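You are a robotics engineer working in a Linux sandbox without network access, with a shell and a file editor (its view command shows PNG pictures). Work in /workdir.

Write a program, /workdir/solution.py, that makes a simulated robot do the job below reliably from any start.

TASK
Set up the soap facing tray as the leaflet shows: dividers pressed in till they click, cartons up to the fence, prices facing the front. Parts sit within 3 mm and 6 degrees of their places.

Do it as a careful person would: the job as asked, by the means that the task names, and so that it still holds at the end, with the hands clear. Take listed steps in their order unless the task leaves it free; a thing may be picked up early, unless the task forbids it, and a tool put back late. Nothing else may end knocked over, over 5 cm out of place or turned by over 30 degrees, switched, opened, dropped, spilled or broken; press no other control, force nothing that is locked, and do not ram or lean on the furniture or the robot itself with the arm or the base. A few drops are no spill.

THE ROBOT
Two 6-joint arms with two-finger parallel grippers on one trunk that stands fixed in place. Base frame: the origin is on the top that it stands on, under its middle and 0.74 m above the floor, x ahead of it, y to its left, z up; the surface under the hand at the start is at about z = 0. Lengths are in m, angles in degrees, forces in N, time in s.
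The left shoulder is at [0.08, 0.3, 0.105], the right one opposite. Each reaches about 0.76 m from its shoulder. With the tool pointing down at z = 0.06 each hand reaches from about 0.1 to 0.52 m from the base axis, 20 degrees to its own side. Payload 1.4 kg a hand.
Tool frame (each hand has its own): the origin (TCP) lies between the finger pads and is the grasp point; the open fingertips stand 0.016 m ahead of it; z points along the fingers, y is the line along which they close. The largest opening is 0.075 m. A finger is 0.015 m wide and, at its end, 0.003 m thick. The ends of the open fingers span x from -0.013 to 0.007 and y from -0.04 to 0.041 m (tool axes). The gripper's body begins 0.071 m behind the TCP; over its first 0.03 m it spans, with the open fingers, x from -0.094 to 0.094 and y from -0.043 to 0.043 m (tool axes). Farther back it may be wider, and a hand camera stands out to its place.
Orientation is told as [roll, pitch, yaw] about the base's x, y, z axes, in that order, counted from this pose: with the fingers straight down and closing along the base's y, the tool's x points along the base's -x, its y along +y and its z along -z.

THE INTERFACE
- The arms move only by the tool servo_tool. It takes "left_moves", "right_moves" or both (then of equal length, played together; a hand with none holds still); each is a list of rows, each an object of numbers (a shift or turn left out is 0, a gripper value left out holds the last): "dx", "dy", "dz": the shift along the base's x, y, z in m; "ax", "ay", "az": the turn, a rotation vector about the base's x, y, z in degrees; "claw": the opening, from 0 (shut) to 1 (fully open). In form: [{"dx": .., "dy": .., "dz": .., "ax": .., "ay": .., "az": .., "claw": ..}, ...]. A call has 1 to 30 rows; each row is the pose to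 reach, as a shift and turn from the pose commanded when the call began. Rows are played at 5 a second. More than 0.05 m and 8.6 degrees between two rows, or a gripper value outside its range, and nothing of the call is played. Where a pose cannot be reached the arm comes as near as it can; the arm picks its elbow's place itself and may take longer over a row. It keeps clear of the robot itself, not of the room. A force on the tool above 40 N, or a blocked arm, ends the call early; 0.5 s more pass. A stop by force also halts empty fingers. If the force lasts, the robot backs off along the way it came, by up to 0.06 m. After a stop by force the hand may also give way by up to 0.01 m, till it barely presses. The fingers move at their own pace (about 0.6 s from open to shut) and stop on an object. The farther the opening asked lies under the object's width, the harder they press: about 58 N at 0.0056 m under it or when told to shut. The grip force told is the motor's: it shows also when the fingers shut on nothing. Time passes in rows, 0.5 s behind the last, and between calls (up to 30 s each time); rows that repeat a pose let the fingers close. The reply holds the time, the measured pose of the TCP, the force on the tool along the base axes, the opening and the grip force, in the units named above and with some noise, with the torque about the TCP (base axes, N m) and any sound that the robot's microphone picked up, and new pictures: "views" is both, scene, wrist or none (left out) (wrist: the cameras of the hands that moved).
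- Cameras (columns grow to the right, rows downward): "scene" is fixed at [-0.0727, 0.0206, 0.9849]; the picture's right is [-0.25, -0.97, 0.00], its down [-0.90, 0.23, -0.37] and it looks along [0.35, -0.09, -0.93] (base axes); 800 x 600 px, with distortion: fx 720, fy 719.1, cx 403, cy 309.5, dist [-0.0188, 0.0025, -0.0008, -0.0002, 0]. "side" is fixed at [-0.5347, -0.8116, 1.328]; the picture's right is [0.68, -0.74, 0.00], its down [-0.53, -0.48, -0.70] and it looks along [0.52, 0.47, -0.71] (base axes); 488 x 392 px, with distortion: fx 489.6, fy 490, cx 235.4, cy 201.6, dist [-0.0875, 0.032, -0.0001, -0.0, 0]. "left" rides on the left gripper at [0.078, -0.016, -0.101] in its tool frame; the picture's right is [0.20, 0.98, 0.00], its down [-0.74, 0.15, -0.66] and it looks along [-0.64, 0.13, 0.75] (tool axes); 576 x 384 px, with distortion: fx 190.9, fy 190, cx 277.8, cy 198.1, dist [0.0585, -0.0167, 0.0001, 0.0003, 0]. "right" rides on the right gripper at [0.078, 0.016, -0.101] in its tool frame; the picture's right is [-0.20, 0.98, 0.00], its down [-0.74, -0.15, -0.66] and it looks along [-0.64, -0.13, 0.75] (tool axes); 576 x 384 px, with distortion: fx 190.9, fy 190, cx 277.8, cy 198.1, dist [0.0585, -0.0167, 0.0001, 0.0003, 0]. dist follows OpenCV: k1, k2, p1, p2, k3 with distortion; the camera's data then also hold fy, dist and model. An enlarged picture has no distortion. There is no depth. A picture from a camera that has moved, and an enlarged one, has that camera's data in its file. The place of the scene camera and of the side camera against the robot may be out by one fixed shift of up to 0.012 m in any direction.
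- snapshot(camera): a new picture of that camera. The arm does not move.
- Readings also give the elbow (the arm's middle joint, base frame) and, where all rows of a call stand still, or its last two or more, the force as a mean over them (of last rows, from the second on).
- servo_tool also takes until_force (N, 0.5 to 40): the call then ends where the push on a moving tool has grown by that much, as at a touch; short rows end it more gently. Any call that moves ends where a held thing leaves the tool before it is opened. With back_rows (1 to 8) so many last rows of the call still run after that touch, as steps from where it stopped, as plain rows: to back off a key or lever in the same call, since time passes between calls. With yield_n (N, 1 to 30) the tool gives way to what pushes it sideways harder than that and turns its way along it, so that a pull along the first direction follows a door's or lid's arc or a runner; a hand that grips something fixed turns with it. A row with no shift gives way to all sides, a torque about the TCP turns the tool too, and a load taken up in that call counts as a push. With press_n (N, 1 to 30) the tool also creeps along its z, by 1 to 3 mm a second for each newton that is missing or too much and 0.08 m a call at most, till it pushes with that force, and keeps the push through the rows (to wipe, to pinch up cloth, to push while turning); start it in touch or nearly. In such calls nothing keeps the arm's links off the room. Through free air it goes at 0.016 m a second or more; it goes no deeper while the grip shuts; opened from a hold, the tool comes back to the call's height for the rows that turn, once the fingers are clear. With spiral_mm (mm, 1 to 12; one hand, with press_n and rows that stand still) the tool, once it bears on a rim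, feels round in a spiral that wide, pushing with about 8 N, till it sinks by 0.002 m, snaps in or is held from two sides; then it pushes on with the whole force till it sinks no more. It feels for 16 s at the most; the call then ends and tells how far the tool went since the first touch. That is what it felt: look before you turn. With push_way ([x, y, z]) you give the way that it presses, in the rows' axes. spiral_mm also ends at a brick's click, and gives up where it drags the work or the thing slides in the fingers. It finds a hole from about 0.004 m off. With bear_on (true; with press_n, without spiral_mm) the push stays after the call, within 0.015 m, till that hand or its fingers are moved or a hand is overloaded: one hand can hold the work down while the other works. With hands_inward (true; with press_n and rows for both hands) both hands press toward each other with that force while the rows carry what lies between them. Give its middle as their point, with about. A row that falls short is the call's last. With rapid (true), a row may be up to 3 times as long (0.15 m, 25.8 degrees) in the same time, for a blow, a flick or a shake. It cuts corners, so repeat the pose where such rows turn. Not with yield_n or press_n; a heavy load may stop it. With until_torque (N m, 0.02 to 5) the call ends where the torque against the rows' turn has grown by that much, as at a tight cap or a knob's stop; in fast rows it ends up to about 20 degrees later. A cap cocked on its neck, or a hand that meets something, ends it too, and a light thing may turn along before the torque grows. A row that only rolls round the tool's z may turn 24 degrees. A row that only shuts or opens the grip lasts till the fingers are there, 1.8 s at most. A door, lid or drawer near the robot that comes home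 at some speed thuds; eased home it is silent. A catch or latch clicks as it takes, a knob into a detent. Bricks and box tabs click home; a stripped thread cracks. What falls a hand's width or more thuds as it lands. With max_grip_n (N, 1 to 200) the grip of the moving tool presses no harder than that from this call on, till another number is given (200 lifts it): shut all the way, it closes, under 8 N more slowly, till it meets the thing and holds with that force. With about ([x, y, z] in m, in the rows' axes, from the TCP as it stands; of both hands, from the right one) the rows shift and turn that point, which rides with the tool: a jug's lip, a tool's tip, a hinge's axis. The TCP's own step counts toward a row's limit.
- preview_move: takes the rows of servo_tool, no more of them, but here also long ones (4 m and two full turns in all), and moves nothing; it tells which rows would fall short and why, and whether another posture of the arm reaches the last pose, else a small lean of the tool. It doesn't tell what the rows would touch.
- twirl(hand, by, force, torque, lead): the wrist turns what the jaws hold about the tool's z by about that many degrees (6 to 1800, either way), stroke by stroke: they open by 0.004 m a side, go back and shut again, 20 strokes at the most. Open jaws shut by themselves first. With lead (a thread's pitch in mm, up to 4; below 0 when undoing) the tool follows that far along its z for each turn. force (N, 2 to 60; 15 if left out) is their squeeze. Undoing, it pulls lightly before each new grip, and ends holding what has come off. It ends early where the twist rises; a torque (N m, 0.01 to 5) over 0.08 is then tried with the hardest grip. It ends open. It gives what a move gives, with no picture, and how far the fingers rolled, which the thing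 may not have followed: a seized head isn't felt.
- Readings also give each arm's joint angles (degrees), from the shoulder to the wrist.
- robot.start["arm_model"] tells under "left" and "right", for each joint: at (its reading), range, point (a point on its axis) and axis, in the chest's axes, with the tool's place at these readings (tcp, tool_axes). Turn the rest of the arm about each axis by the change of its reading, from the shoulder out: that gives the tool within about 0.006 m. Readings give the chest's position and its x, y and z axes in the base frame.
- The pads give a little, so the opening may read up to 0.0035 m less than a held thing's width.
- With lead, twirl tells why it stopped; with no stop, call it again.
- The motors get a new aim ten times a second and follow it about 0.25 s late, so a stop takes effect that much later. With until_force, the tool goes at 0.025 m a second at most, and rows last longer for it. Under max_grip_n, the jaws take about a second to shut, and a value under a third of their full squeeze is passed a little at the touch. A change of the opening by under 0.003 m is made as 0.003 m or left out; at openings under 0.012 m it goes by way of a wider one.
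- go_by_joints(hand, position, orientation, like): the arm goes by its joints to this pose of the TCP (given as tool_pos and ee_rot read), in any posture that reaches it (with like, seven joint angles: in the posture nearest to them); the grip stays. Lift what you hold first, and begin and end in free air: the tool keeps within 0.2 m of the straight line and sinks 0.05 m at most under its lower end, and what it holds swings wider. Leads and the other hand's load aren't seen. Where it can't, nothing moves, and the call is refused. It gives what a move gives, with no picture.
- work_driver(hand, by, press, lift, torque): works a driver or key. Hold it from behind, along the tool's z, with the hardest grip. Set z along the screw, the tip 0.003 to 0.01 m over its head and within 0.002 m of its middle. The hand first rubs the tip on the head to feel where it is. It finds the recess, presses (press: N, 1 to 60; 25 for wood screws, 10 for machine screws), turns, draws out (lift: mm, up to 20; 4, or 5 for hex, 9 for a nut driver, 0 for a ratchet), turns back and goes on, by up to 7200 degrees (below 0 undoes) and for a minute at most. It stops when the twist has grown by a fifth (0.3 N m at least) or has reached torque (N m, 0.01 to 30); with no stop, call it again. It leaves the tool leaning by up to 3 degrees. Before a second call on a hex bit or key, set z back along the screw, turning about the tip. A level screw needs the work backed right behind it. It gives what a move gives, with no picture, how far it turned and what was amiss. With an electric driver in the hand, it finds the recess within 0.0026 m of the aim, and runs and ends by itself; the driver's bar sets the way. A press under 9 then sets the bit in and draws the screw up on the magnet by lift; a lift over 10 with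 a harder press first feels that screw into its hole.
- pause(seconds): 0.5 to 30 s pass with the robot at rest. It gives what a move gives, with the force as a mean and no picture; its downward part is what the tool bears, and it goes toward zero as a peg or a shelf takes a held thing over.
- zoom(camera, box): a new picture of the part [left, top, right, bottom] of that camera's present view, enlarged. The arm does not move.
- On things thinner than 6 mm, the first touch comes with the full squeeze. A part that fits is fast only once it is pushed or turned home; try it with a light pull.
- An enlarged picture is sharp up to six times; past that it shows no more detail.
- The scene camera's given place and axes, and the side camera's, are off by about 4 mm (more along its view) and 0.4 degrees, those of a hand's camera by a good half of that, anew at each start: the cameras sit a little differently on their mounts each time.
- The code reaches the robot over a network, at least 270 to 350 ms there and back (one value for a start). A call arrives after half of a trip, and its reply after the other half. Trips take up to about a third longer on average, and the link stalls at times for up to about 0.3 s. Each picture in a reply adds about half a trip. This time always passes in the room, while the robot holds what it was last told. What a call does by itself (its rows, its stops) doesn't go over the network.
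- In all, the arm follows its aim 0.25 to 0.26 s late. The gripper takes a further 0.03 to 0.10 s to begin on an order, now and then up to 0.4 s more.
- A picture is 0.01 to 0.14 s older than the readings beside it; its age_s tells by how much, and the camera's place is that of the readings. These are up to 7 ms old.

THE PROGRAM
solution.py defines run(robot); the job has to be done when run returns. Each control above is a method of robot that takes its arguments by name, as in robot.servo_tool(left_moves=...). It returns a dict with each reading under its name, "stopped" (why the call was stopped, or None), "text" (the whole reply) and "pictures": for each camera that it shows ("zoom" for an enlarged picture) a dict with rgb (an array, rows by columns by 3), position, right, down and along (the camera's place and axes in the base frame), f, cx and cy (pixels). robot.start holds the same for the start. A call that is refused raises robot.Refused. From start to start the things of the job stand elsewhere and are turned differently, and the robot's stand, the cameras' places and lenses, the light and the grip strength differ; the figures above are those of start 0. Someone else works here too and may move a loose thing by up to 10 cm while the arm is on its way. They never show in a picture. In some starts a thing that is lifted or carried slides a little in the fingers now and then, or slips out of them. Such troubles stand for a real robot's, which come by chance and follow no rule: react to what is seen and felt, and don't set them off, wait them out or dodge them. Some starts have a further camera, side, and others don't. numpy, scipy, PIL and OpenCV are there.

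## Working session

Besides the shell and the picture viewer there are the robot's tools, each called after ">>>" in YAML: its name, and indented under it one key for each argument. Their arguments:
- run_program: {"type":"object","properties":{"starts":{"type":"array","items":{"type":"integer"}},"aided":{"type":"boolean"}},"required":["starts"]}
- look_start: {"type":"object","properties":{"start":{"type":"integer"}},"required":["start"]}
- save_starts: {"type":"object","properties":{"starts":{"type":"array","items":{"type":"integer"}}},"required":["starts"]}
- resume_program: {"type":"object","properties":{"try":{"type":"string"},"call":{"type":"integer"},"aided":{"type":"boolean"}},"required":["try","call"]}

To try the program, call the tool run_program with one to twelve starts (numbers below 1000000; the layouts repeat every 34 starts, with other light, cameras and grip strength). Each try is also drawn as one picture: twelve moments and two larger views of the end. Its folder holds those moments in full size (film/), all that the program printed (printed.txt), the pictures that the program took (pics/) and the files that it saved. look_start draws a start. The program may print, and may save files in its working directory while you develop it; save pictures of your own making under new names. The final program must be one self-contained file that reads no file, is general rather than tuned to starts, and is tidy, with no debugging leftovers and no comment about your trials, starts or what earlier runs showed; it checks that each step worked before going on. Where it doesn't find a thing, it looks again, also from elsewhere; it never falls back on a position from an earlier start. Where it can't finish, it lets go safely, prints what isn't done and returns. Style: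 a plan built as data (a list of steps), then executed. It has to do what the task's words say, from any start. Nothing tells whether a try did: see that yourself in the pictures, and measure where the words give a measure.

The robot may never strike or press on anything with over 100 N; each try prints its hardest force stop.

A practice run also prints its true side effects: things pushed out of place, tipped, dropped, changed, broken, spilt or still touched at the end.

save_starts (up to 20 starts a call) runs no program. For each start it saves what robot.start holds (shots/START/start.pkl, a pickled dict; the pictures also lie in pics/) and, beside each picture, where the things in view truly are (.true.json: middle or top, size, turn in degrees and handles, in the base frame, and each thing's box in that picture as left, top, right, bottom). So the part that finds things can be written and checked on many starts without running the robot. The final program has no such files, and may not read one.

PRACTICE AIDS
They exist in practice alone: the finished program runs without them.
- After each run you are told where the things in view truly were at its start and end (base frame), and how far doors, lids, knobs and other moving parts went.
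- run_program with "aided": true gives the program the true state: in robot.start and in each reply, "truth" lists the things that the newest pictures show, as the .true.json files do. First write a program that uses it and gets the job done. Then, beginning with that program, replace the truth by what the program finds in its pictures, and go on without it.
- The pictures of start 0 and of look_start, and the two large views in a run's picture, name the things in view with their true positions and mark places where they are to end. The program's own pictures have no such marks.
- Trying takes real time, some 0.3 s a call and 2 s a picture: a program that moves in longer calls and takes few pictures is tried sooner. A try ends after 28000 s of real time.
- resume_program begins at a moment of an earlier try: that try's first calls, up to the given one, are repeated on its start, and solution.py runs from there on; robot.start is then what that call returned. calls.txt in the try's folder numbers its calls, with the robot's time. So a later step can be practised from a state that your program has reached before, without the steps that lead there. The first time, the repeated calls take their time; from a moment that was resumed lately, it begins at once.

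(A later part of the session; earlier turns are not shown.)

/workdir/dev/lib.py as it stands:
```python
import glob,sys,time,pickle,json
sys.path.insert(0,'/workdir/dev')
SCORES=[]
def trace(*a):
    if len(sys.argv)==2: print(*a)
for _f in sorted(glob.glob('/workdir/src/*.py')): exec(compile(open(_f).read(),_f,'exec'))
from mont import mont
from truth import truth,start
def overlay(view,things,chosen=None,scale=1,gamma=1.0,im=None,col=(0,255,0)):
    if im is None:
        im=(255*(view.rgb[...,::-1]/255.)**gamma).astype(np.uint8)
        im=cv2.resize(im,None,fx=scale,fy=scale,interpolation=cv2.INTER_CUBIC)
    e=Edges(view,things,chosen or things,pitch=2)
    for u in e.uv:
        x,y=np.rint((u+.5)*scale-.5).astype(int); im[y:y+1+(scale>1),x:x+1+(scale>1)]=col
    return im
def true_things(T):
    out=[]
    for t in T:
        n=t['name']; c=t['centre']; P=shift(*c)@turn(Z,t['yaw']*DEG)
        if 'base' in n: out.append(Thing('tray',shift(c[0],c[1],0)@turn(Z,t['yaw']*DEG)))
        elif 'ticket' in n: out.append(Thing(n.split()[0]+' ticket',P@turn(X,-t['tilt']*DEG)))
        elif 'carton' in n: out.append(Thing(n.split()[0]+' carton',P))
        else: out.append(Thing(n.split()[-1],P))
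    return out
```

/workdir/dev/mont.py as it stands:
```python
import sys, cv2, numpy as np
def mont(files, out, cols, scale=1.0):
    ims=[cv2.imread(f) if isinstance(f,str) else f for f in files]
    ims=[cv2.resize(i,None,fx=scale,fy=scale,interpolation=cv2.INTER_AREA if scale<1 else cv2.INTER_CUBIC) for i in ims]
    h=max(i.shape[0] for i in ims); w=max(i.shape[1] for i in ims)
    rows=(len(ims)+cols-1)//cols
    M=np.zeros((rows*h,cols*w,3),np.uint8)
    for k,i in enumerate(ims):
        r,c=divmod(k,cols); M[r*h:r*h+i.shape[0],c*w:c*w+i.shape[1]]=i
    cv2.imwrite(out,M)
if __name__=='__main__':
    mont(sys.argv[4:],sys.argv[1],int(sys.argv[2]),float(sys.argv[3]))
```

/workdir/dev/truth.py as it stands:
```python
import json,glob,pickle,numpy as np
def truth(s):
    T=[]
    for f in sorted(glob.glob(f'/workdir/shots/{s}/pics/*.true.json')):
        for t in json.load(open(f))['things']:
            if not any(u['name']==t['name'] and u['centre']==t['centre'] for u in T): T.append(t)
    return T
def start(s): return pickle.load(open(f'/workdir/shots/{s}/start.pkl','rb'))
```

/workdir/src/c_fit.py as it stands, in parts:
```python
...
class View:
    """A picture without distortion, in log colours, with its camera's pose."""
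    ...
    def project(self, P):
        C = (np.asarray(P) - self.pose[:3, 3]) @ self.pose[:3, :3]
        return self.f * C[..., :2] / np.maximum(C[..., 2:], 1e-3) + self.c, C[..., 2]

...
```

>>> run_program:
  starts: [3,4,5,6,7,8,10,13,15,25,33]
  aided: true

```text
start 3: the program ran to its end; ended at 19 s after 19 calls; force stops 0; side effects: none; picture: runs/011_start3/film.png
truly, at the start (base frame, m): facing tray base middle [0.393, -0.018, 0.016], turned -94.0 degrees; pull sled middle [0.543, 0.37, 0.027], turned 88.0 degrees; pull sled middle [0.395, 0.267, 0.027], turned -67.0 degrees; pull sled middle [0.455, 0.177, 0.027], turned -79.0 degrees; front fence middle [0.505, -0.01, 0.023], turned -90.0 degrees; pink price ticket middle [0.289, 0.045, 0.008], turned 90.0 degrees; pink soap carton middle [0.224, -0.198, 0.036], turned -80.0 degrees; pink soap carton middle [0.533, -0.218, 0.036], turned -58.0 degrees; green price ticket middle [0.199, 0.084, 0.005], turned -67.0 degrees; green soap carton middle [0.374, -0.318, 0.036], turned -67.0 degrees; green soap carton middle [0.398, -0.202, 0.036], turned -166.0 degrees; yellow price ticket middle [0.202, -0.063, 0.005], turned -107.0 degrees; yellow soap carton middle [0.277, -0.272, 0.036], turned -26.0 degrees; yellow soap carton middle [0.436, -0.277, 0.036], turned -97.0 degrees; lane divider middle [0.209, 0.277, 0.033], turned -70.0 degrees; lane divider middle [0.223, 0.239, 0.033], turned -70.0 degrees
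truly, at the end (base frame, m): facing tray base middle [0.393, -0.018, 0.016], turned -94.0 degrees; pull sled middle [0.543, 0.37, 0.027], turned 88.0 degrees; pull sled middle [0.395, 0.267, 0.027], turned -67.0 degrees; pull sled middle [0.455, 0.177, 0.027], turned -79.0 degrees; front fence middle [0.505, -0.01, 0.023], turned -90.0 degrees; pink price ticket middle [0.289, 0.045, 0.008], turned 90.0 degrees; pink soap carton middle [0.224, -0.198, 0.036], turned -80.0 degrees; pink soap carton middle [0.533, -0.218, 0.036], turned -58.0 degrees; green price ticket middle [0.199, 0.084, 0.005], turned -67.0 degrees; green soap carton middle [0.374, -0.318, 0.036], turned -67.0 degrees; green soap carton middle [0.398, -0.202, 0.036], turned -166.0 degrees; yellow price ticket middle [0.202, -0.063, 0.005], turned -107.0 degrees; yellow soap carton middle [0.277, -0.272, 0.036], turned -26.0 degrees; yellow soap carton middle [0.436, -0.277, 0.036], turned -97.0 degrees; lane divider middle [0.209, 0.277, 0.033], turned -70.0 degrees; lane divider middle [0.223, 0.239, 0.033], turned -70.0 degrees

start 4: the program ran to its end; ended at 20 s after 19 calls; force stops 0; side effects: none; picture: runs/011_start4/film.png
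truly, at the start (base frame, m): facing tray base middle [0.392, -0.012, 0.016], turned -91.0 degrees; pull sled middle [0.465, 0.344, 0.027], turned -118.0 degrees; pull sled middle [0.449, 0.254, 0.027], turned -94.0 degrees; pull sled middle [0.411, 0.169, 0.027], turned -98.0 degrees; front fence middle [0.504, -0.002, 0.023], turned -92.0 degrees; pink price ticket middle [0.197, 0.091, 0.005], turned -122.0 degrees; pink soap carton middle [0.199, -0.177, 0.036], turned -94.0 degrees; pink soap carton middle [0.456, -0.232, 0.036], turned -155.0 degrees; green price ticket middle [0.309, -0.161, 0.005], turned -5.0 degrees; green soap carton middle [0.253, -0.207, 0.036], turned -80.0 degrees; green soap carton middle [0.35, -0.224, 0.036], turned -90.0 degrees; yellow price ticket middle [0.245, 0.133, 0.005], turned 15.0 degrees; yellow soap carton middle [0.331, -0.316, 0.036], turned 33.0 degrees; yellow soap carton middle [0.581, -0.24, 0.036], turned -49.0 degrees; lane divider middle [0.211, 0.326, 0.033], turned -71.0 degrees; lane divider middle [0.224, 0.288, 0.033], turned -71.0 degrees
truly, at the end (base frame, m): facing tray base middle [0.392, -0.012, 0.016], turned -91.0 degrees; pull sled middle [0.465, 0.344, 0.027], turned -118.0 degrees; pull sled middle [0.449, 0.254, 0.027], turned -94.0 degrees; pull sled middle [0.411, 0.169, 0.027], turned -98.0 degrees; front fence middle [0.504, -0.002, 0.023], turned -92.0 degrees; pink price ticket middle [0.197, 0.091, 0.005], turned -122.0 degrees; pink soap carton middle [0.199, -0.177, 0.036], turned -94.0 degrees; pink soap carton middle [0.456, -0.232, 0.036], turned -155.0 degrees; green price ticket middle [0.309, -0.161, 0.005], turned -5.0 degrees; green soap carton middle [0.253, -0.207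, 0.036], turned -80.0 degrees; green soap carton middle [0.35, -0.224, 0.036], turned -90.0 degrees; yellow price ticket middle [0.245, 0.133, 0.005], turned 15.0 degrees; yellow soap carton middle [0.331, -0.316, 0.036], turned 33.0 degrees; yellow soap carton middle [0.581, -0.24, 0.036], turned -49.0 degrees; lane divider middle [0.211, 0.326, 0.033], turned -71.0 degrees; lane divider middle [0.224, 0.288, 0.033], turned -71.0 degrees

start 5: the program ran to its end; ended at 22 s after 19 calls; force stops 0; side effects: none; picture: runs/011_start5/film.png
truly, at the start (base frame, m): facing tray base middle [0.378, 0.086, 0.016], turned -86.0 degrees; pull sled middle [0.644, 0.459, 0.027], turned 70.0 degrees; pull sled middle [0.465, 0.375, 0.027], turned -84.0 degrees; pull sled middle [0.413, 0.268, 0.027], turned -102.0 degrees; front fence middle [0.503, 0.078, 0.023], turned -90.0 degrees; pink price ticket middle [0.194, 0.006, 0.005], turned -67.0 degrees; pink soap carton middle [0.294, -0.112, 0.036], turned -89.0 degrees; pink soap carton middle [0.535, -0.103, 0.036], turned -49.0 degrees; green price ticket middle [0.169, -0.118, 0.005], turned 74.0 degrees; green soap carton middle [0.399, -0.252, 0.036], turned -111.0 degrees; green soap carton middle [0.379, -0.12, 0.036], turned -105.0 degrees; yellow price ticket middle [0.192, -0.059, 0.005], turned 140.0 degrees; yellow soap carton middle [0.293, -0.215, 0.036], turned -88.0 degrees; yellow soap carton middle [0.462, -0.092, 0.036], turned -35.0 degrees; lane divider middle [0.239, 0.389, 0.033], turned -79.0 degrees; lane divider middle [0.246, 0.35, 0.033], turned -79.0 degrees
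truly, at the end (base frame, m): facing tray base middle [0.378, 0.086, 0.016], turned -86.0 degrees; pull sled middle [0.644, 0.459, 0.027], turned 70.0 degrees; pull sled middle [0.465, 0.375, 0.027], turned -84.0 degrees; pull sled middle [0.413, 0.268, 0.027], turned -102.0 degrees; front fence middle [0.503, 0.078, 0.023], turned -90.0 degrees; pink price ticket middle [0.194, 0.006, 0.005], turned -67.0 degrees; pink soap carton middle [0.294, -0.112, 0.036], turned -89.0 degrees; pink soap carton middle [0.535, -0.103, 0.036], turned -49.0 degrees; green price ticket middle [0.169, -0.118, 0.005], turned 74.0 degrees; green soap carton middle [0.399, -0.252, 0.036], turned -111.0 degrees; green soap carton middle [0.379, -0.12, 0.036], turned -105.0 degrees; yellow price ticket middle [0.192, -0.059, 0.005], turned 140.0 degrees; yellow soap carton middle [0.293, -0.215, 0.036], turned -88.0 degrees; yellow soap carton middle [0.462, -0.092, 0.036], turned -35.0 degrees; lane divider middle [0.239, 0.389, 0.033], turned -79.0 degrees; lane divider middle [0.246, 0.35, 0.033], turned -79.0 degrees

start 6: the program ran to its end; ended at 19 s after 19 calls; force stops 0; side effects: none; picture: runs/011_start6/film.png
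truly, at the start (base frame, m): facing tray base middle [0.383, 0.107, 0.016], turned -88.0 degrees; pull sled middle [0.468, 0.466, 0.027], turned -86.0 degrees; pull sled middle [0.449, 0.394, 0.027], turned -98.0 degrees; pull sled middle [0.382, 0.304, 0.027], turned -107.0 degrees; front fence middle [0.494, 0.098, 0.023], turned -90.0 degrees; pink price ticket middle [0.222, 0.097, 0.011], turned 57.0 degrees; pink soap carton middle [0.188, -0.015, 0.036], turned -103.0 degrees; pink soap carton middle [0.471, -0.108, 0.036], turned -73.0 degrees; green price ticket middle [0.545, -0.11, 0.005], turned 11.0 degrees; green soap carton middle [0.362, -0.177, 0.036], turned -90.0 degrees; green soap carton middle [0.345, -0.106, 0.036], turned 57.0 degrees; yellow price ticket middle [0.194, 0.2, 0.005], turned -35.0 degrees; yellow soap carton middle [0.404, -0.257, 0.036], turned -120.0 degrees; yellow soap carton middle [0.455, -0.187, 0.036], turned -8.0 degrees; lane divider middle [0.25, 0.426, 0.033], turned -122.0 degrees; lane divider middle [0.229, 0.392, 0.033], turned -122.0 degrees
truly, at the end (base frame, m): facing tray base middle [0.383, 0.107, 0.016], turned -88.0 degrees; pull sled middle [0.468, 0.466, 0.027], turned -86.0 degrees; pull sled middle [0.449, 0.394, 0.027], turned -98.0 degrees; pull sled middle [0.382, 0.304, 0.027], turned -107.0 degrees; front fence middle [0.494, 0.098, 0.023], turned -90.0 degrees; pink price ticket middle [0.222, 0.097, 0.011], turned 57.0 degrees; pink soap carton middle [0.188, -0.015, 0.036], turned -103.0 degrees; pink soap carton middle [0.471, -0.108, 0.036], turned -73.0 degrees; green price ticket middle [0.545, -0.11, 0.005], turned 11.0 degrees; green soap carton middle [0.362, -0.177, 0.036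], turned -90.0 degrees; green soap carton middle [0.345, -0.106, 0.036], turned 57.0 degrees; yellow price ticket middle [0.194, 0.2, 0.005], turned -35.0 degrees; yellow soap carton middle [0.404, -0.257, 0.036], turned -120.0 degrees; yellow soap carton middle [0.455, -0.187, 0.036], turned -8.0 degrees; lane divider middle [0.25, 0.426, 0.033], turned -122.0 degrees; lane divider middle [0.229, 0.392, 0.033], turned -122.0 degrees

start 7: the program ran to its end; ended at 21 s after 19 calls; force stops 0; side effects: none; picture: runs/011_start7/film.png
truly, at the start (base frame, m): facing tray base middle [0.372, -0.204, 0.016], turned 83.0 degrees; pull sled middle [0.425, 0.155, 0.027], turned 102.0 degrees; pull sled middle [0.434, 0.056, 0.027], turned -83.0 degrees; pull sled middle [0.41, -0.028, 0.027], turned -97.0 degrees; front fence middle [0.494, -0.187, 0.023], turned -90.0 degrees; pink price ticket middle [0.292, -0.354, 0.005], turned 11.0 degrees; pink soap carton middle [0.161, -0.345, 0.036], turned -105.0 degrees; pink soap carton middle [0.429, -0.388, 0.036], turned -91.0 degrees; green price ticket middle [0.232, -0.065, 0.005], turned 160.0 degrees; green soap carton middle [0.334, -0.495, 0.036], turned -88.0 degrees; green soap carton middle [0.356, -0.407, 0.036], turned -97.0 degrees; yellow price ticket middle [0.165, -0.173, 0.005], turned 168.0 degrees; yellow soap carton middle [0.169, -0.472, 0.036], turned -70.0 degrees; yellow soap carton middle [0.513, -0.379, 0.036], turned -102.0 degrees; lane divider middle [0.213, 0.112, 0.033], turned -89.0 degrees; lane divider middle [0.213, 0.072, 0.033], turned -89.0 degrees
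truly, at the end (base frame, m): facing tray base middle [0.372, -0.204, 0.016], turned 83.0 degrees; pull sled middle [0.425, 0.155, 0.027], turned 102.0 degrees; pull sled middle [0.434, 0.056, 0.027], turned -83.0 degrees; pull sled middle [0.41, -0.028, 0.027], turned -97.0 degrees; front fence middle [0.494, -0.187, 0.023], turned -90.0 degrees; pink price ticket middle [0.292, -0.354, 0.005], turned 11.0 degrees; pink soap carton middle [0.161, -0.345, 0.036], turned -105.0 degrees; pink soap carton middle [0.429, -0.388, 0.036], turned -91.0 degrees; green price ticket middle [0.232, -0.065, 0.005], turned 160.0 degrees; green soap carton middle [0.334, -0.495, 0.036], turned -88.0 degrees; green soap carton middle [0.356, -0.407, 0.036], turned -97.0 degrees; yellow price ticket middle [0.165, -0.173, 0.005], turned 168.0 degrees; yellow soap carton middle [0.169, -0.472, 0.036], turned -70.0 degrees; yellow soap carton middle [0.513, -0.379, 0.036], turned -102.0 degrees; lane divider middle [0.213, 0.112, 0.033], turned -89.0 degrees; lane divider middle [0.213, 0.072, 0.033], turned -89.0 degrees

start 8: the program ran to its end; ended at 21 s after 19 calls; force stops 0; side effects: none; picture: runs/011_start8/film.png
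truly, at the start (base frame, m): facing tray base middle [0.398, 0.082, 0.016], turned -89.0 degrees; pull sled middle [0.533, 0.465, 0.027], turned 98.0 degrees; pull sled middle [0.418, 0.375, 0.027], turned -117.0 degrees; pull sled middle [0.453, 0.285, 0.027], turned -93.0 degrees; front fence middle [0.505, 0.073, 0.023], turned -90.0 degrees; pink price ticket middle [0.263, -0.046, 0.005], turned 8.0 degrees; pink soap carton middle [0.292, -0.112, 0.036], turned -43.0 degrees; pink soap carton middle [0.472, -0.118, 0.036], turned -118.0 degrees; green price ticket middle [0.155, 0.136, 0.005], turned 140.0 degrees; green soap carton middle [0.365, -0.226, 0.036], turned -118.0 degrees; green soap carton middle [0.372, -0.098, 0.036], turned 73.0 degrees; yellow price ticket middle [0.237, -0.159, 0.005], turned -88.0 degrees; yellow soap carton middle [0.294, -0.222, 0.036], turned -122.0 degrees; yellow soap carton middle [0.508, -0.235, 0.036], turned -83.0 degrees; lane divider middle [0.263, 0.422, 0.033], turned -121.0 degrees; lane divider middle [0.242, 0.388, 0.033], turned -121.0 degrees
truly, at the end (base frame, m): facing tray base middle [0.398, 0.082, 0.016], turned -89.0 degrees; pull sled middle [0.533, 0.465, 0.027], turned 98.0 degrees; pull sled middle [0.418, 0.375, 0.027], turned -117.0 degrees; pull sled middle [0.453, 0.285, 0.027], turned -93.0 degrees; front fence middle [0.505, 0.073, 0.023], turned -90.0 degrees; pink price ticket middle [0.263, -0.046, 0.005], turned 8.0 degrees; pink soap carton middle [0.292, -0.112, 0.036], turned -43.0 degrees; pink soap carton middle [0.472, -0.118, 0.036], turned -118.0 degrees; green price ticket middle [0.155, 0.136, 0.005], turned 140.0 degrees; green soap carton middle [0.365, -0.226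, 0.036], turned -118.0 degrees; green soap carton middle [0.372, -0.098, 0.036], turned 73.0 degrees; yellow price ticket middle [0.237, -0.159, 0.005], turned -88.0 degrees; yellow soap carton middle [0.294, -0.222, 0.036], turned -122.0 degrees; yellow soap carton middle [0.508, -0.235, 0.036], turned -83.0 degrees; lane divider middle [0.263, 0.422, 0.033], turned -121.0 degrees; lane divider middle [0.242, 0.388, 0.033], turned -121.0 degrees

start 10: the program ran to its end; ended at 19 s after 19 calls; force stops 0; side effects: none; picture: runs/011_start10/film.png
truly, at the start (base frame, m): facing tray base middle [0.378, -0.028, 0.016], turned -90.0 degrees; pull sled middle [0.504, 0.358, 0.027], turned 174.0 degrees; pull sled middle [0.467, 0.243, 0.027], turned -87.0 degrees; pull sled middle [0.448, 0.164, 0.027], turned -84.0 degrees; front fence middle [0.496, -0.024, 0.023], turned -85.0 degrees; pink price ticket middle [0.237, -0.267, 0.005], turned 90.0 degrees; pink soap carton middle [0.23, -0.176, 0.036], turned 88.0 degrees; pink soap carton middle [0.456, -0.231, 0.036], turned -91.0 degrees; green price ticket middle [0.175, 0.204, 0.005], turned 165.0 degrees; green soap carton middle [0.377, -0.311, 0.036], turned -99.0 degrees; green soap carton middle [0.322, -0.203, 0.036], turned -69.0 degrees; yellow price ticket middle [0.385, 0.233, 0.005], turned -89.0 degrees; yellow soap carton middle [0.293, -0.319, 0.036], turned -66.0 degrees; yellow soap carton middle [0.481, -0.327, 0.036], turned -116.0 degrees; lane divider middle [0.289, 0.32, 0.033], turned -92.0 degrees; lane divider middle [0.288, 0.28, 0.033], turned -92.0 degrees
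truly, at the end (base frame, m): facing tray base middle [0.378, -0.028, 0.016], turned -90.0 degrees; pull sled middle [0.504, 0.358, 0.027], turned 174.0 degrees; pull sled middle [0.467, 0.243, 0.027], turned -87.0 degrees; pull sled middle [0.448, 0.164, 0.027], turned -84.0 degrees; front fence middle [0.496, -0.024, 0.023], turned -85.0 degrees; pink price ticket middle [0.237, -0.267, 0.005], turned 90.0 degrees; pink soap carton middle [0.23, -0.176, 0.036], turned 88.0 degrees; pink soap carton middle [0.456, -0.231, 0.036], turned -91.0 degrees; green price ticket middle [0.175, 0.204, 0.005], turned 165.0 degrees; green soap carton middle [0.377, -0.311, 0.036], turned -99.0 degrees; green soap carton middle [0.322, -0.203, 0.036], turned -69.0 degrees; yellow price ticket middle [0.385, 0.233, 0.005], turned -89.0 degrees; yellow soap carton middle [0.293, -0.319, 0.036], turned -66.0 degrees; yellow soap carton middle [0.481, -0.327, 0.036], turned -116.0 degrees; lane divider middle [0.289, 0.32, 0.033], turned -92.0 degrees; lane divider middle [0.288, 0.28, 0.033], turned -92.0 degrees

start 13: the program ran to its end; ended at 20 s after 19 calls; force stops 0; side effects: none; picture: runs/011_start13/film.png
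truly, at the start (base frame, m): facing tray base middle [0.387, -0.028, 0.016], turned -91.0 degrees; pull sled middle [0.477, 0.323, 0.027], turned -101.0 degrees; pull sled middle [0.468, 0.25, 0.027], turned -86.0 degrees; pull sled middle [0.392, 0.141, 0.027], turned -89.0 degrees; front fence middle [0.506, 0.005, 0.023], turned -91.0 degrees; pink price ticket middle [0.164, 0.018, 0.005], turned -42.0 degrees; pink soap carton middle [0.283, -0.215, 0.036], turned 172.0 degrees; pink soap carton middle [0.485, -0.231, 0.036], turned -88.0 degrees; green price ticket middle [0.244, -0.095, 0.011], turned -116.0 degrees; green soap carton middle [0.397, -0.311, 0.036], turned 154.0 degrees; green soap carton middle [0.401, -0.236, 0.036], turned -76.0 degrees; yellow price ticket middle [0.221, -0.151, 0.005], turned -64.0 degrees; yellow soap carton middle [0.24, -0.316, 0.036], turned -67.0 degrees; yellow soap carton middle [0.578, -0.248, 0.036], turned -71.0 degrees; lane divider middle [0.197, 0.321, 0.033], turned -83.0 degrees; lane divider middle [0.201, 0.281, 0.033], turned -83.0 degrees
truly, at the end (base frame, m): facing tray base middle [0.387, -0.028, 0.016], turned -91.0 degrees; pull sled middle [0.477, 0.323, 0.027], turned -101.0 degrees; pull sled middle [0.468, 0.25, 0.027], turned -86.0 degrees; pull sled middle [0.392, 0.141, 0.027], turned -89.0 degrees; front fence middle [0.506, 0.005, 0.023], turned -91.0 degrees; pink price ticket middle [0.164, 0.018, 0.005], turned -42.0 degrees; pink soap carton middle [0.283, -0.215, 0.036], turned 172.0 degrees; pink soap carton middle [0.485, -0.231, 0.036], turned -88.0 degrees; green price ticket middle [0.244, -0.095, 0.011], turned -116.0 degrees; green soap carton middle [0.397, -0.311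, 0.036], turned 154.0 degrees; green soap carton middle [0.401, -0.236, 0.036], turned -76.0 degrees; yellow price ticket middle [0.221, -0.151, 0.005], turned -64.0 degrees; yellow soap carton middle [0.24, -0.316, 0.036], turned -67.0 degrees; yellow soap carton middle [0.578, -0.248, 0.036], turned -71.0 degrees; lane divider middle [0.197, 0.321, 0.033], turned -83.0 degrees; lane divider middle [0.201, 0.281, 0.033], turned -83.0 degrees

start 15: the program ran to its end; ended at 19 s after 19 calls; force stops 0; side effects: none; picture: runs/011_start15/film.png
truly, at the start (base frame, m): facing tray base middle [0.378, -0.001, 0.016], turned -91.0 degrees; pull sled middle [0.371, 0.356, 0.027], turned -106.0 degrees; pull sled middle [0.445, 0.258, 0.027], turned -102.0 degrees; pull sled middle [0.389, 0.179, 0.027], turned -89.0 degrees; front fence middle [0.49, 0.007, 0.023], turned -89.0 degrees; pink price ticket middle [0.176, -0.087, 0.005], turned 150.0 degrees; pink soap carton middle [0.195, -0.199, 0.036], turned -119.0 degrees; pink soap carton middle [0.457, -0.178, 0.036], turned -114.0 degrees; green price ticket middle [0.234, 0.08, 0.006], turned 89.0 degrees; green soap carton middle [0.399, -0.306, 0.036], turned -62.0 degrees; green soap carton middle [0.357, -0.181, 0.036], turned -73.0 degrees; yellow price ticket middle [0.264, 0.154, 0.005], turned -7.0 degrees; yellow soap carton middle [0.286, -0.296, 0.036], turned -115.0 degrees; yellow soap carton middle [0.572, -0.222, 0.036], turned 100.0 degrees; lane divider middle [0.224, 0.334, 0.033], turned -86.0 degrees; lane divider middle [0.227, 0.294, 0.033], turned -86.0 degrees
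truly, at the end (base frame, m): facing tray base middle [0.378, -0.001, 0.016], turned -91.0 degrees; pull sled middle [0.371, 0.356, 0.027], turned -106.0 degrees; pull sled middle [0.445, 0.258, 0.027], turned -102.0 degrees; pull sled middle [0.389, 0.179, 0.027], turned -89.0 degrees; front fence middle [0.49, 0.007, 0.023], turned -89.0 degrees; pink price ticket middle [0.176, -0.087, 0.005], turned 150.0 degrees; pink soap carton middle [0.195, -0.199, 0.036], turned -119.0 degrees; pink soap carton middle [0.457, -0.178, 0.036], turned -114.0 degrees; green price ticket middle [0.234, 0.08, 0.006], turned 89.0 degrees; green soap carton middle [0.399, -0.306, 0.036], turned -62.0 degrees; green soap carton middle [0.357, -0.181, 0.036], turned -73.0 degrees; yellow price ticket middle [0.264, 0.154, 0.005], turned -7.0 degrees; yellow soap carton middle [0.286, -0.296, 0.036], turned -115.0 degrees; yellow soap carton middle [0.572, -0.222, 0.036], turned 100.0 degrees; lane divider middle [0.224, 0.334, 0.033], turned -86.0 degrees; lane divider middle [0.227, 0.294, 0.033], turned -86.0 degrees

start 25: the program ran to its end; ended at 19 s after 19 calls; force stops 0; side effects: none; picture: runs/011_start25/film.png
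truly, at the start (base frame, m): facing tray base middle [0.387, -0.031, 0.016], turned -94.0 degrees; pull sled middle [0.585, 0.366, 0.027], turned 122.0 degrees; pull sled middle [0.47, 0.259, 0.027], turned -67.0 degrees; pull sled middle [0.454, 0.157, 0.027], turned -105.0 degrees; front fence middle [0.504, -0.032, 0.023], turned -92.0 degrees; pink price ticket middle [0.272, -0.053, 0.006], turned -78.0 degrees; pink soap carton middle [0.265, -0.232, 0.036], turned 140.0 degrees; pink soap carton middle [0.472, -0.213, 0.036], turned -89.0 degrees; green price ticket middle [0.531, -0.262, 0.005], turned -14.0 degrees; green soap carton middle [0.379, -0.29, 0.036], turned -84.0 degrees; green soap carton middle [0.362, -0.208, 0.036], turned -77.0 degrees; yellow price ticket middle [0.211, 0.256, 0.005], turned -138.0 degrees; yellow soap carton middle [0.218, -0.319, 0.036], turned -78.0 degrees; yellow soap carton middle [0.453, -0.292, 0.036], turned 26.0 degrees; lane divider middle [0.312, 0.275, 0.033], turned -96.0 degrees; lane divider middle [0.308, 0.235, 0.033], turned -96.0 degrees
truly, at the end (base frame, m): facing tray base middle [0.387, -0.031, 0.016], turned -94.0 degrees; pull sled middle [0.585, 0.366, 0.027], turned 122.0 degrees; pull sled middle [0.47, 0.259, 0.027], turned -67.0 degrees; pull sled middle [0.454, 0.157, 0.027], turned -105.0 degrees; front fence middle [0.504, -0.032, 0.023], turned -92.0 degrees; pink price ticket middle [0.272, -0.053, 0.006], turned -78.0 degrees; pink soap carton middle [0.265, -0.232, 0.036], turned 140.0 degrees; pink soap carton middle [0.472, -0.213, 0.036], turned -89.0 degrees; green price ticket middle [0.531, -0.262, 0.005], turned -14.0 degrees; green soap carton middle [0.379, -0.29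, 0.036], turned -84.0 degrees; green soap carton middle [0.362, -0.208, 0.036], turned -77.0 degrees; yellow price ticket middle [0.211, 0.256, 0.005], turned -138.0 degrees; yellow soap carton middle [0.218, -0.319, 0.036], turned -78.0 degrees; yellow soap carton middle [0.453, -0.292, 0.036], turned 26.0 degrees; lane divider middle [0.312, 0.275, 0.033], turned -96.0 degrees; lane divider middle [0.308, 0.235, 0.033], turned -96.0 degrees

start 33: the program ran to its end; ended at 20 s after 19 calls; force stops 0; side effects: none; picture: runs/011_start33/film.png
truly, at the start (base frame, m): facing tray base middle [0.381, 0.11, 0.016], turned -88.0 degrees; pull sled middle [0.572, 0.461, 0.027], turned 80.0 degrees; pull sled middle [0.441, 0.365, 0.027], turned 61.0 degrees; pull sled middle [0.454, 0.28, 0.027], turned -90.0 degrees; front fence middle [0.502, 0.092, 0.023], turned -88.0 degrees; pink price ticket middle [0.207, -0.063, 0.005], turned 12.0 degrees; pink soap carton middle [0.277, -0.101, 0.036], turned -111.0 degrees; pink soap carton middle [0.484, -0.093, 0.036], turned -102.0 degrees; green price ticket middle [0.337, -0.283, 0.005], turned -103.0 degrees; green soap carton middle [0.343, -0.213, 0.036], turned -77.0 degrees; green soap carton middle [0.352, -0.11, 0.036], turned -134.0 degrees; yellow price ticket middle [0.186, 0.04, 0.005], turned -175.0 degrees; yellow soap carton middle [0.242, -0.176, 0.036], turned 176.0 degrees; yellow soap carton middle [0.567, -0.138, 0.036], turned -89.0 degrees; lane divider middle [0.265, 0.444, 0.033], turned -96.0 degrees; lane divider middle [0.26, 0.404, 0.033], turned -96.0 degrees
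truly, at the end (base frame, m): facing tray base middle [0.381, 0.11, 0.016], turned -88.0 degrees; pull sled middle [0.572, 0.461, 0.027], turned 80.0 degrees; pull sled middle [0.441, 0.365, 0.027], turned 61.0 degrees; pull sled middle [0.454, 0.28, 0.027], turned -90.0 degrees; front fence middle [0.502, 0.092, 0.023], turned -88.0 degrees; pink price ticket middle [0.207, -0.063, 0.005], turned 12.0 degrees; pink soap carton middle [0.277, -0.101, 0.036], turned -111.0 degrees; pink soap carton middle [0.484, -0.093, 0.036], turned -102.0 degrees; green price ticket middle [0.337, -0.283, 0.005], turned -103.0 degrees; green soap carton middle [0.343, -0.213, 0.036], turned -77.0 degrees; green soap carton middle [0.352, -0.11, 0.036], turned -134.0 degrees; yellow price ticket middle [0.186, 0.04, 0.005], turned -175.0 degrees; yellow soap carton middle [0.242, -0.176, 0.036], turned 176.0 degrees; yellow soap carton middle [0.567, -0.138, 0.036], turned -89.0 degrees; lane divider middle [0.265, 0.444, 0.033], turned -96.0 degrees; lane divider middle [0.26, 0.404, 0.033], turned -96.0 degrees
```

```bash
cd /workdir; mkdir -p parked; for d in runs/010_start* runs/011_start*; do s=${d##*start}; cp $d/log.pkl parked/$s.pkl; done; du -sh parked
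cat > dev/fake.py <<'E'
"""Offline stand-in for the scene camera, from the saved tiles."""
from lib import *
def dec(p): return {**p,'rgb':cv2.imdecode(p['rgb'],1)}
class FakeCam:
    def __init__(s,n):
        D=s.D=pickle.load(open(f'/workdir/parked/{n}.pkl','rb')); s.scene=dec(D['scene']); s.zooms=0
        s.start={**D['start'],'pictures':{c:dec(p) for c,p in D['start']['pictures'].items()}}
        v=View(s.scene); s.k=k=3.2; s.big=cv2.resize(v.rgb,None,fx=k,fy=k,interpolation=cv2.INTER_CUBIC); s.f=v.f*k; s.c=(v.c+.5)*k-.5
        for p in D['tiles']:
            t=View(dec(p)); r=s.f/t.f; M=np.array([[r,0,s.c[0]-r*t.c[0]],[0,r,s.c[1]-r*t.c[1]]])
            w=cv2.warpAffine(t.rgb,M,s.big.shape[1::-1],flags=cv2.INTER_CUBIC); m=np.zeros(t.rgb.shape[:2],np.uint8); m[20:-20,20:-20]=1
            m=cv2.warpAffine(m,M,s.big.shape[1::-1],flags=cv2.INTER_NEAREST)>0; s.big[m]=w[m]
    def snapshot(s,camera): return {'pictures':{'scene':s.scene},'stopped':None}
    def zoom(s,camera,box):
        s.zooms+=1; l,t,r,b=box; z=800/(r-l); p={k:v for k,v in s.scene.items() if k not in('dist','fy')}
        p['f']=s.scene['f']*z; p['cx']=(s.scene['cx']+.5-l)*z-.5; p['cy']=(s.scene['cy']+.5-t)*z-.5; q=p['f']/s.f
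        p['rgb']=cv2.warpAffine(s.big,np.array([[q,0,p['cx']-q*s.c[0]],[0,q,p['cy']-q*s.c[1]]]),(800,int((b-t)*z)),flags=cv2.INTER_CUBIC)
        return {'pictures':{'zoom':p},'stopped':None}
E
cd dev; python - <<'E'
from fake import *
mont([FakeCam(s).scene['rgb'][...,::-1] for s in (0,2,5,7,10,33)],'/workdir/v/a.png',3,.66)
E
```

```text
138M	parked
```

View /workdir/v/a.png

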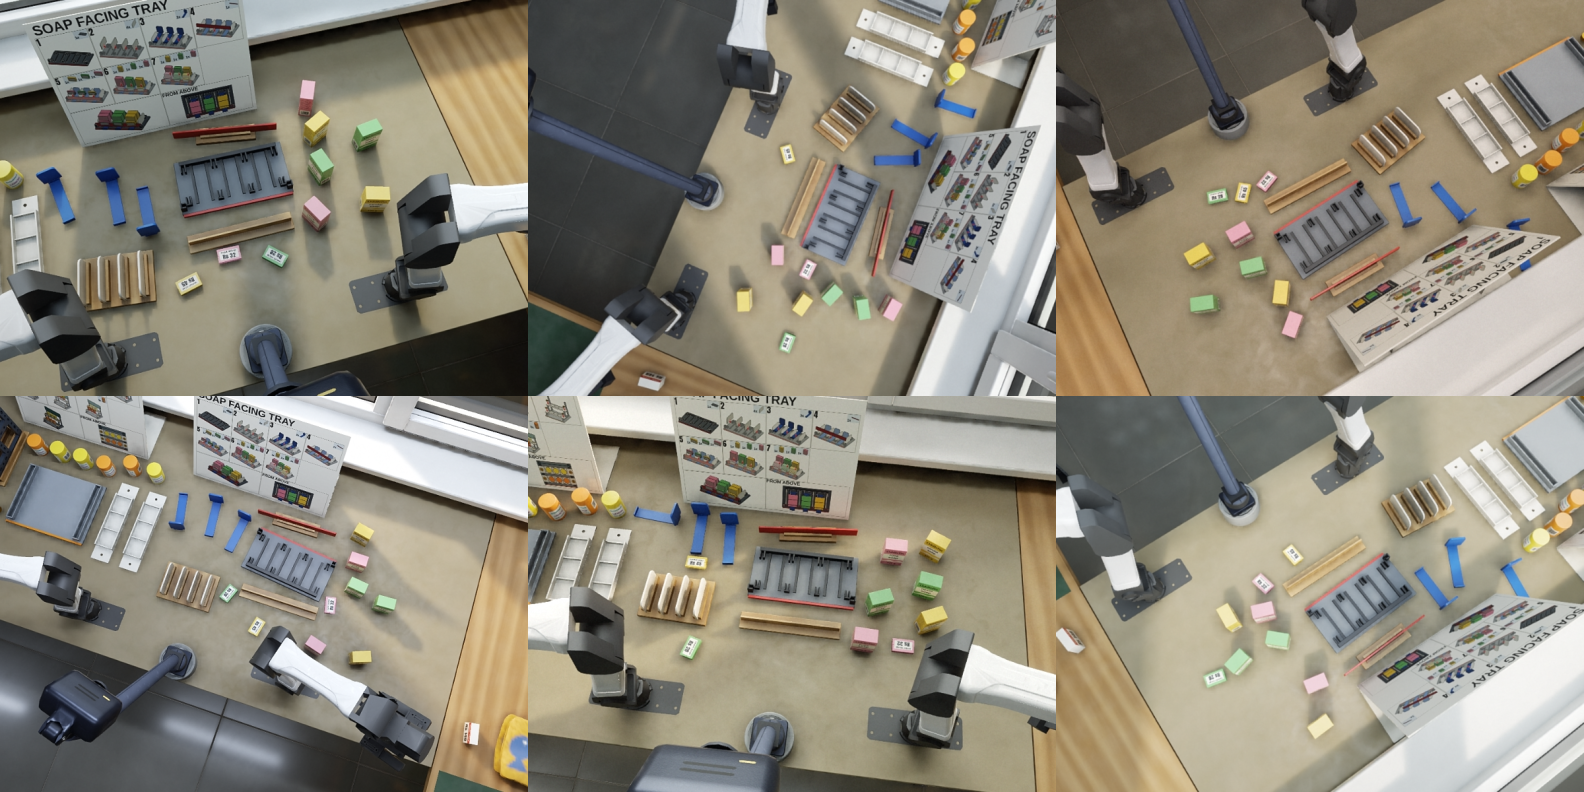

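```bash
cd /workdir/dev; python - <<'E'
from fake import *
ims=[]
for s in (0,3,6,13,15,25,7,33):
    c=FakeCam(s); v=View(c.scene)
    for t in true_things(truth(s)):
        if 'ticket' in t.name:
            u=v.project(t.place)[0]; p=c.zoom('scene',[u[0]-100,u[1]-75,u[0]+100,u[1]+75])['pictures']['zoom']
            ims.append(p['rgb'][180:420,280:520,::-1])
mont(ims,'/workdir/v/a.png',6,1)
E
```

```text
(no output)
```

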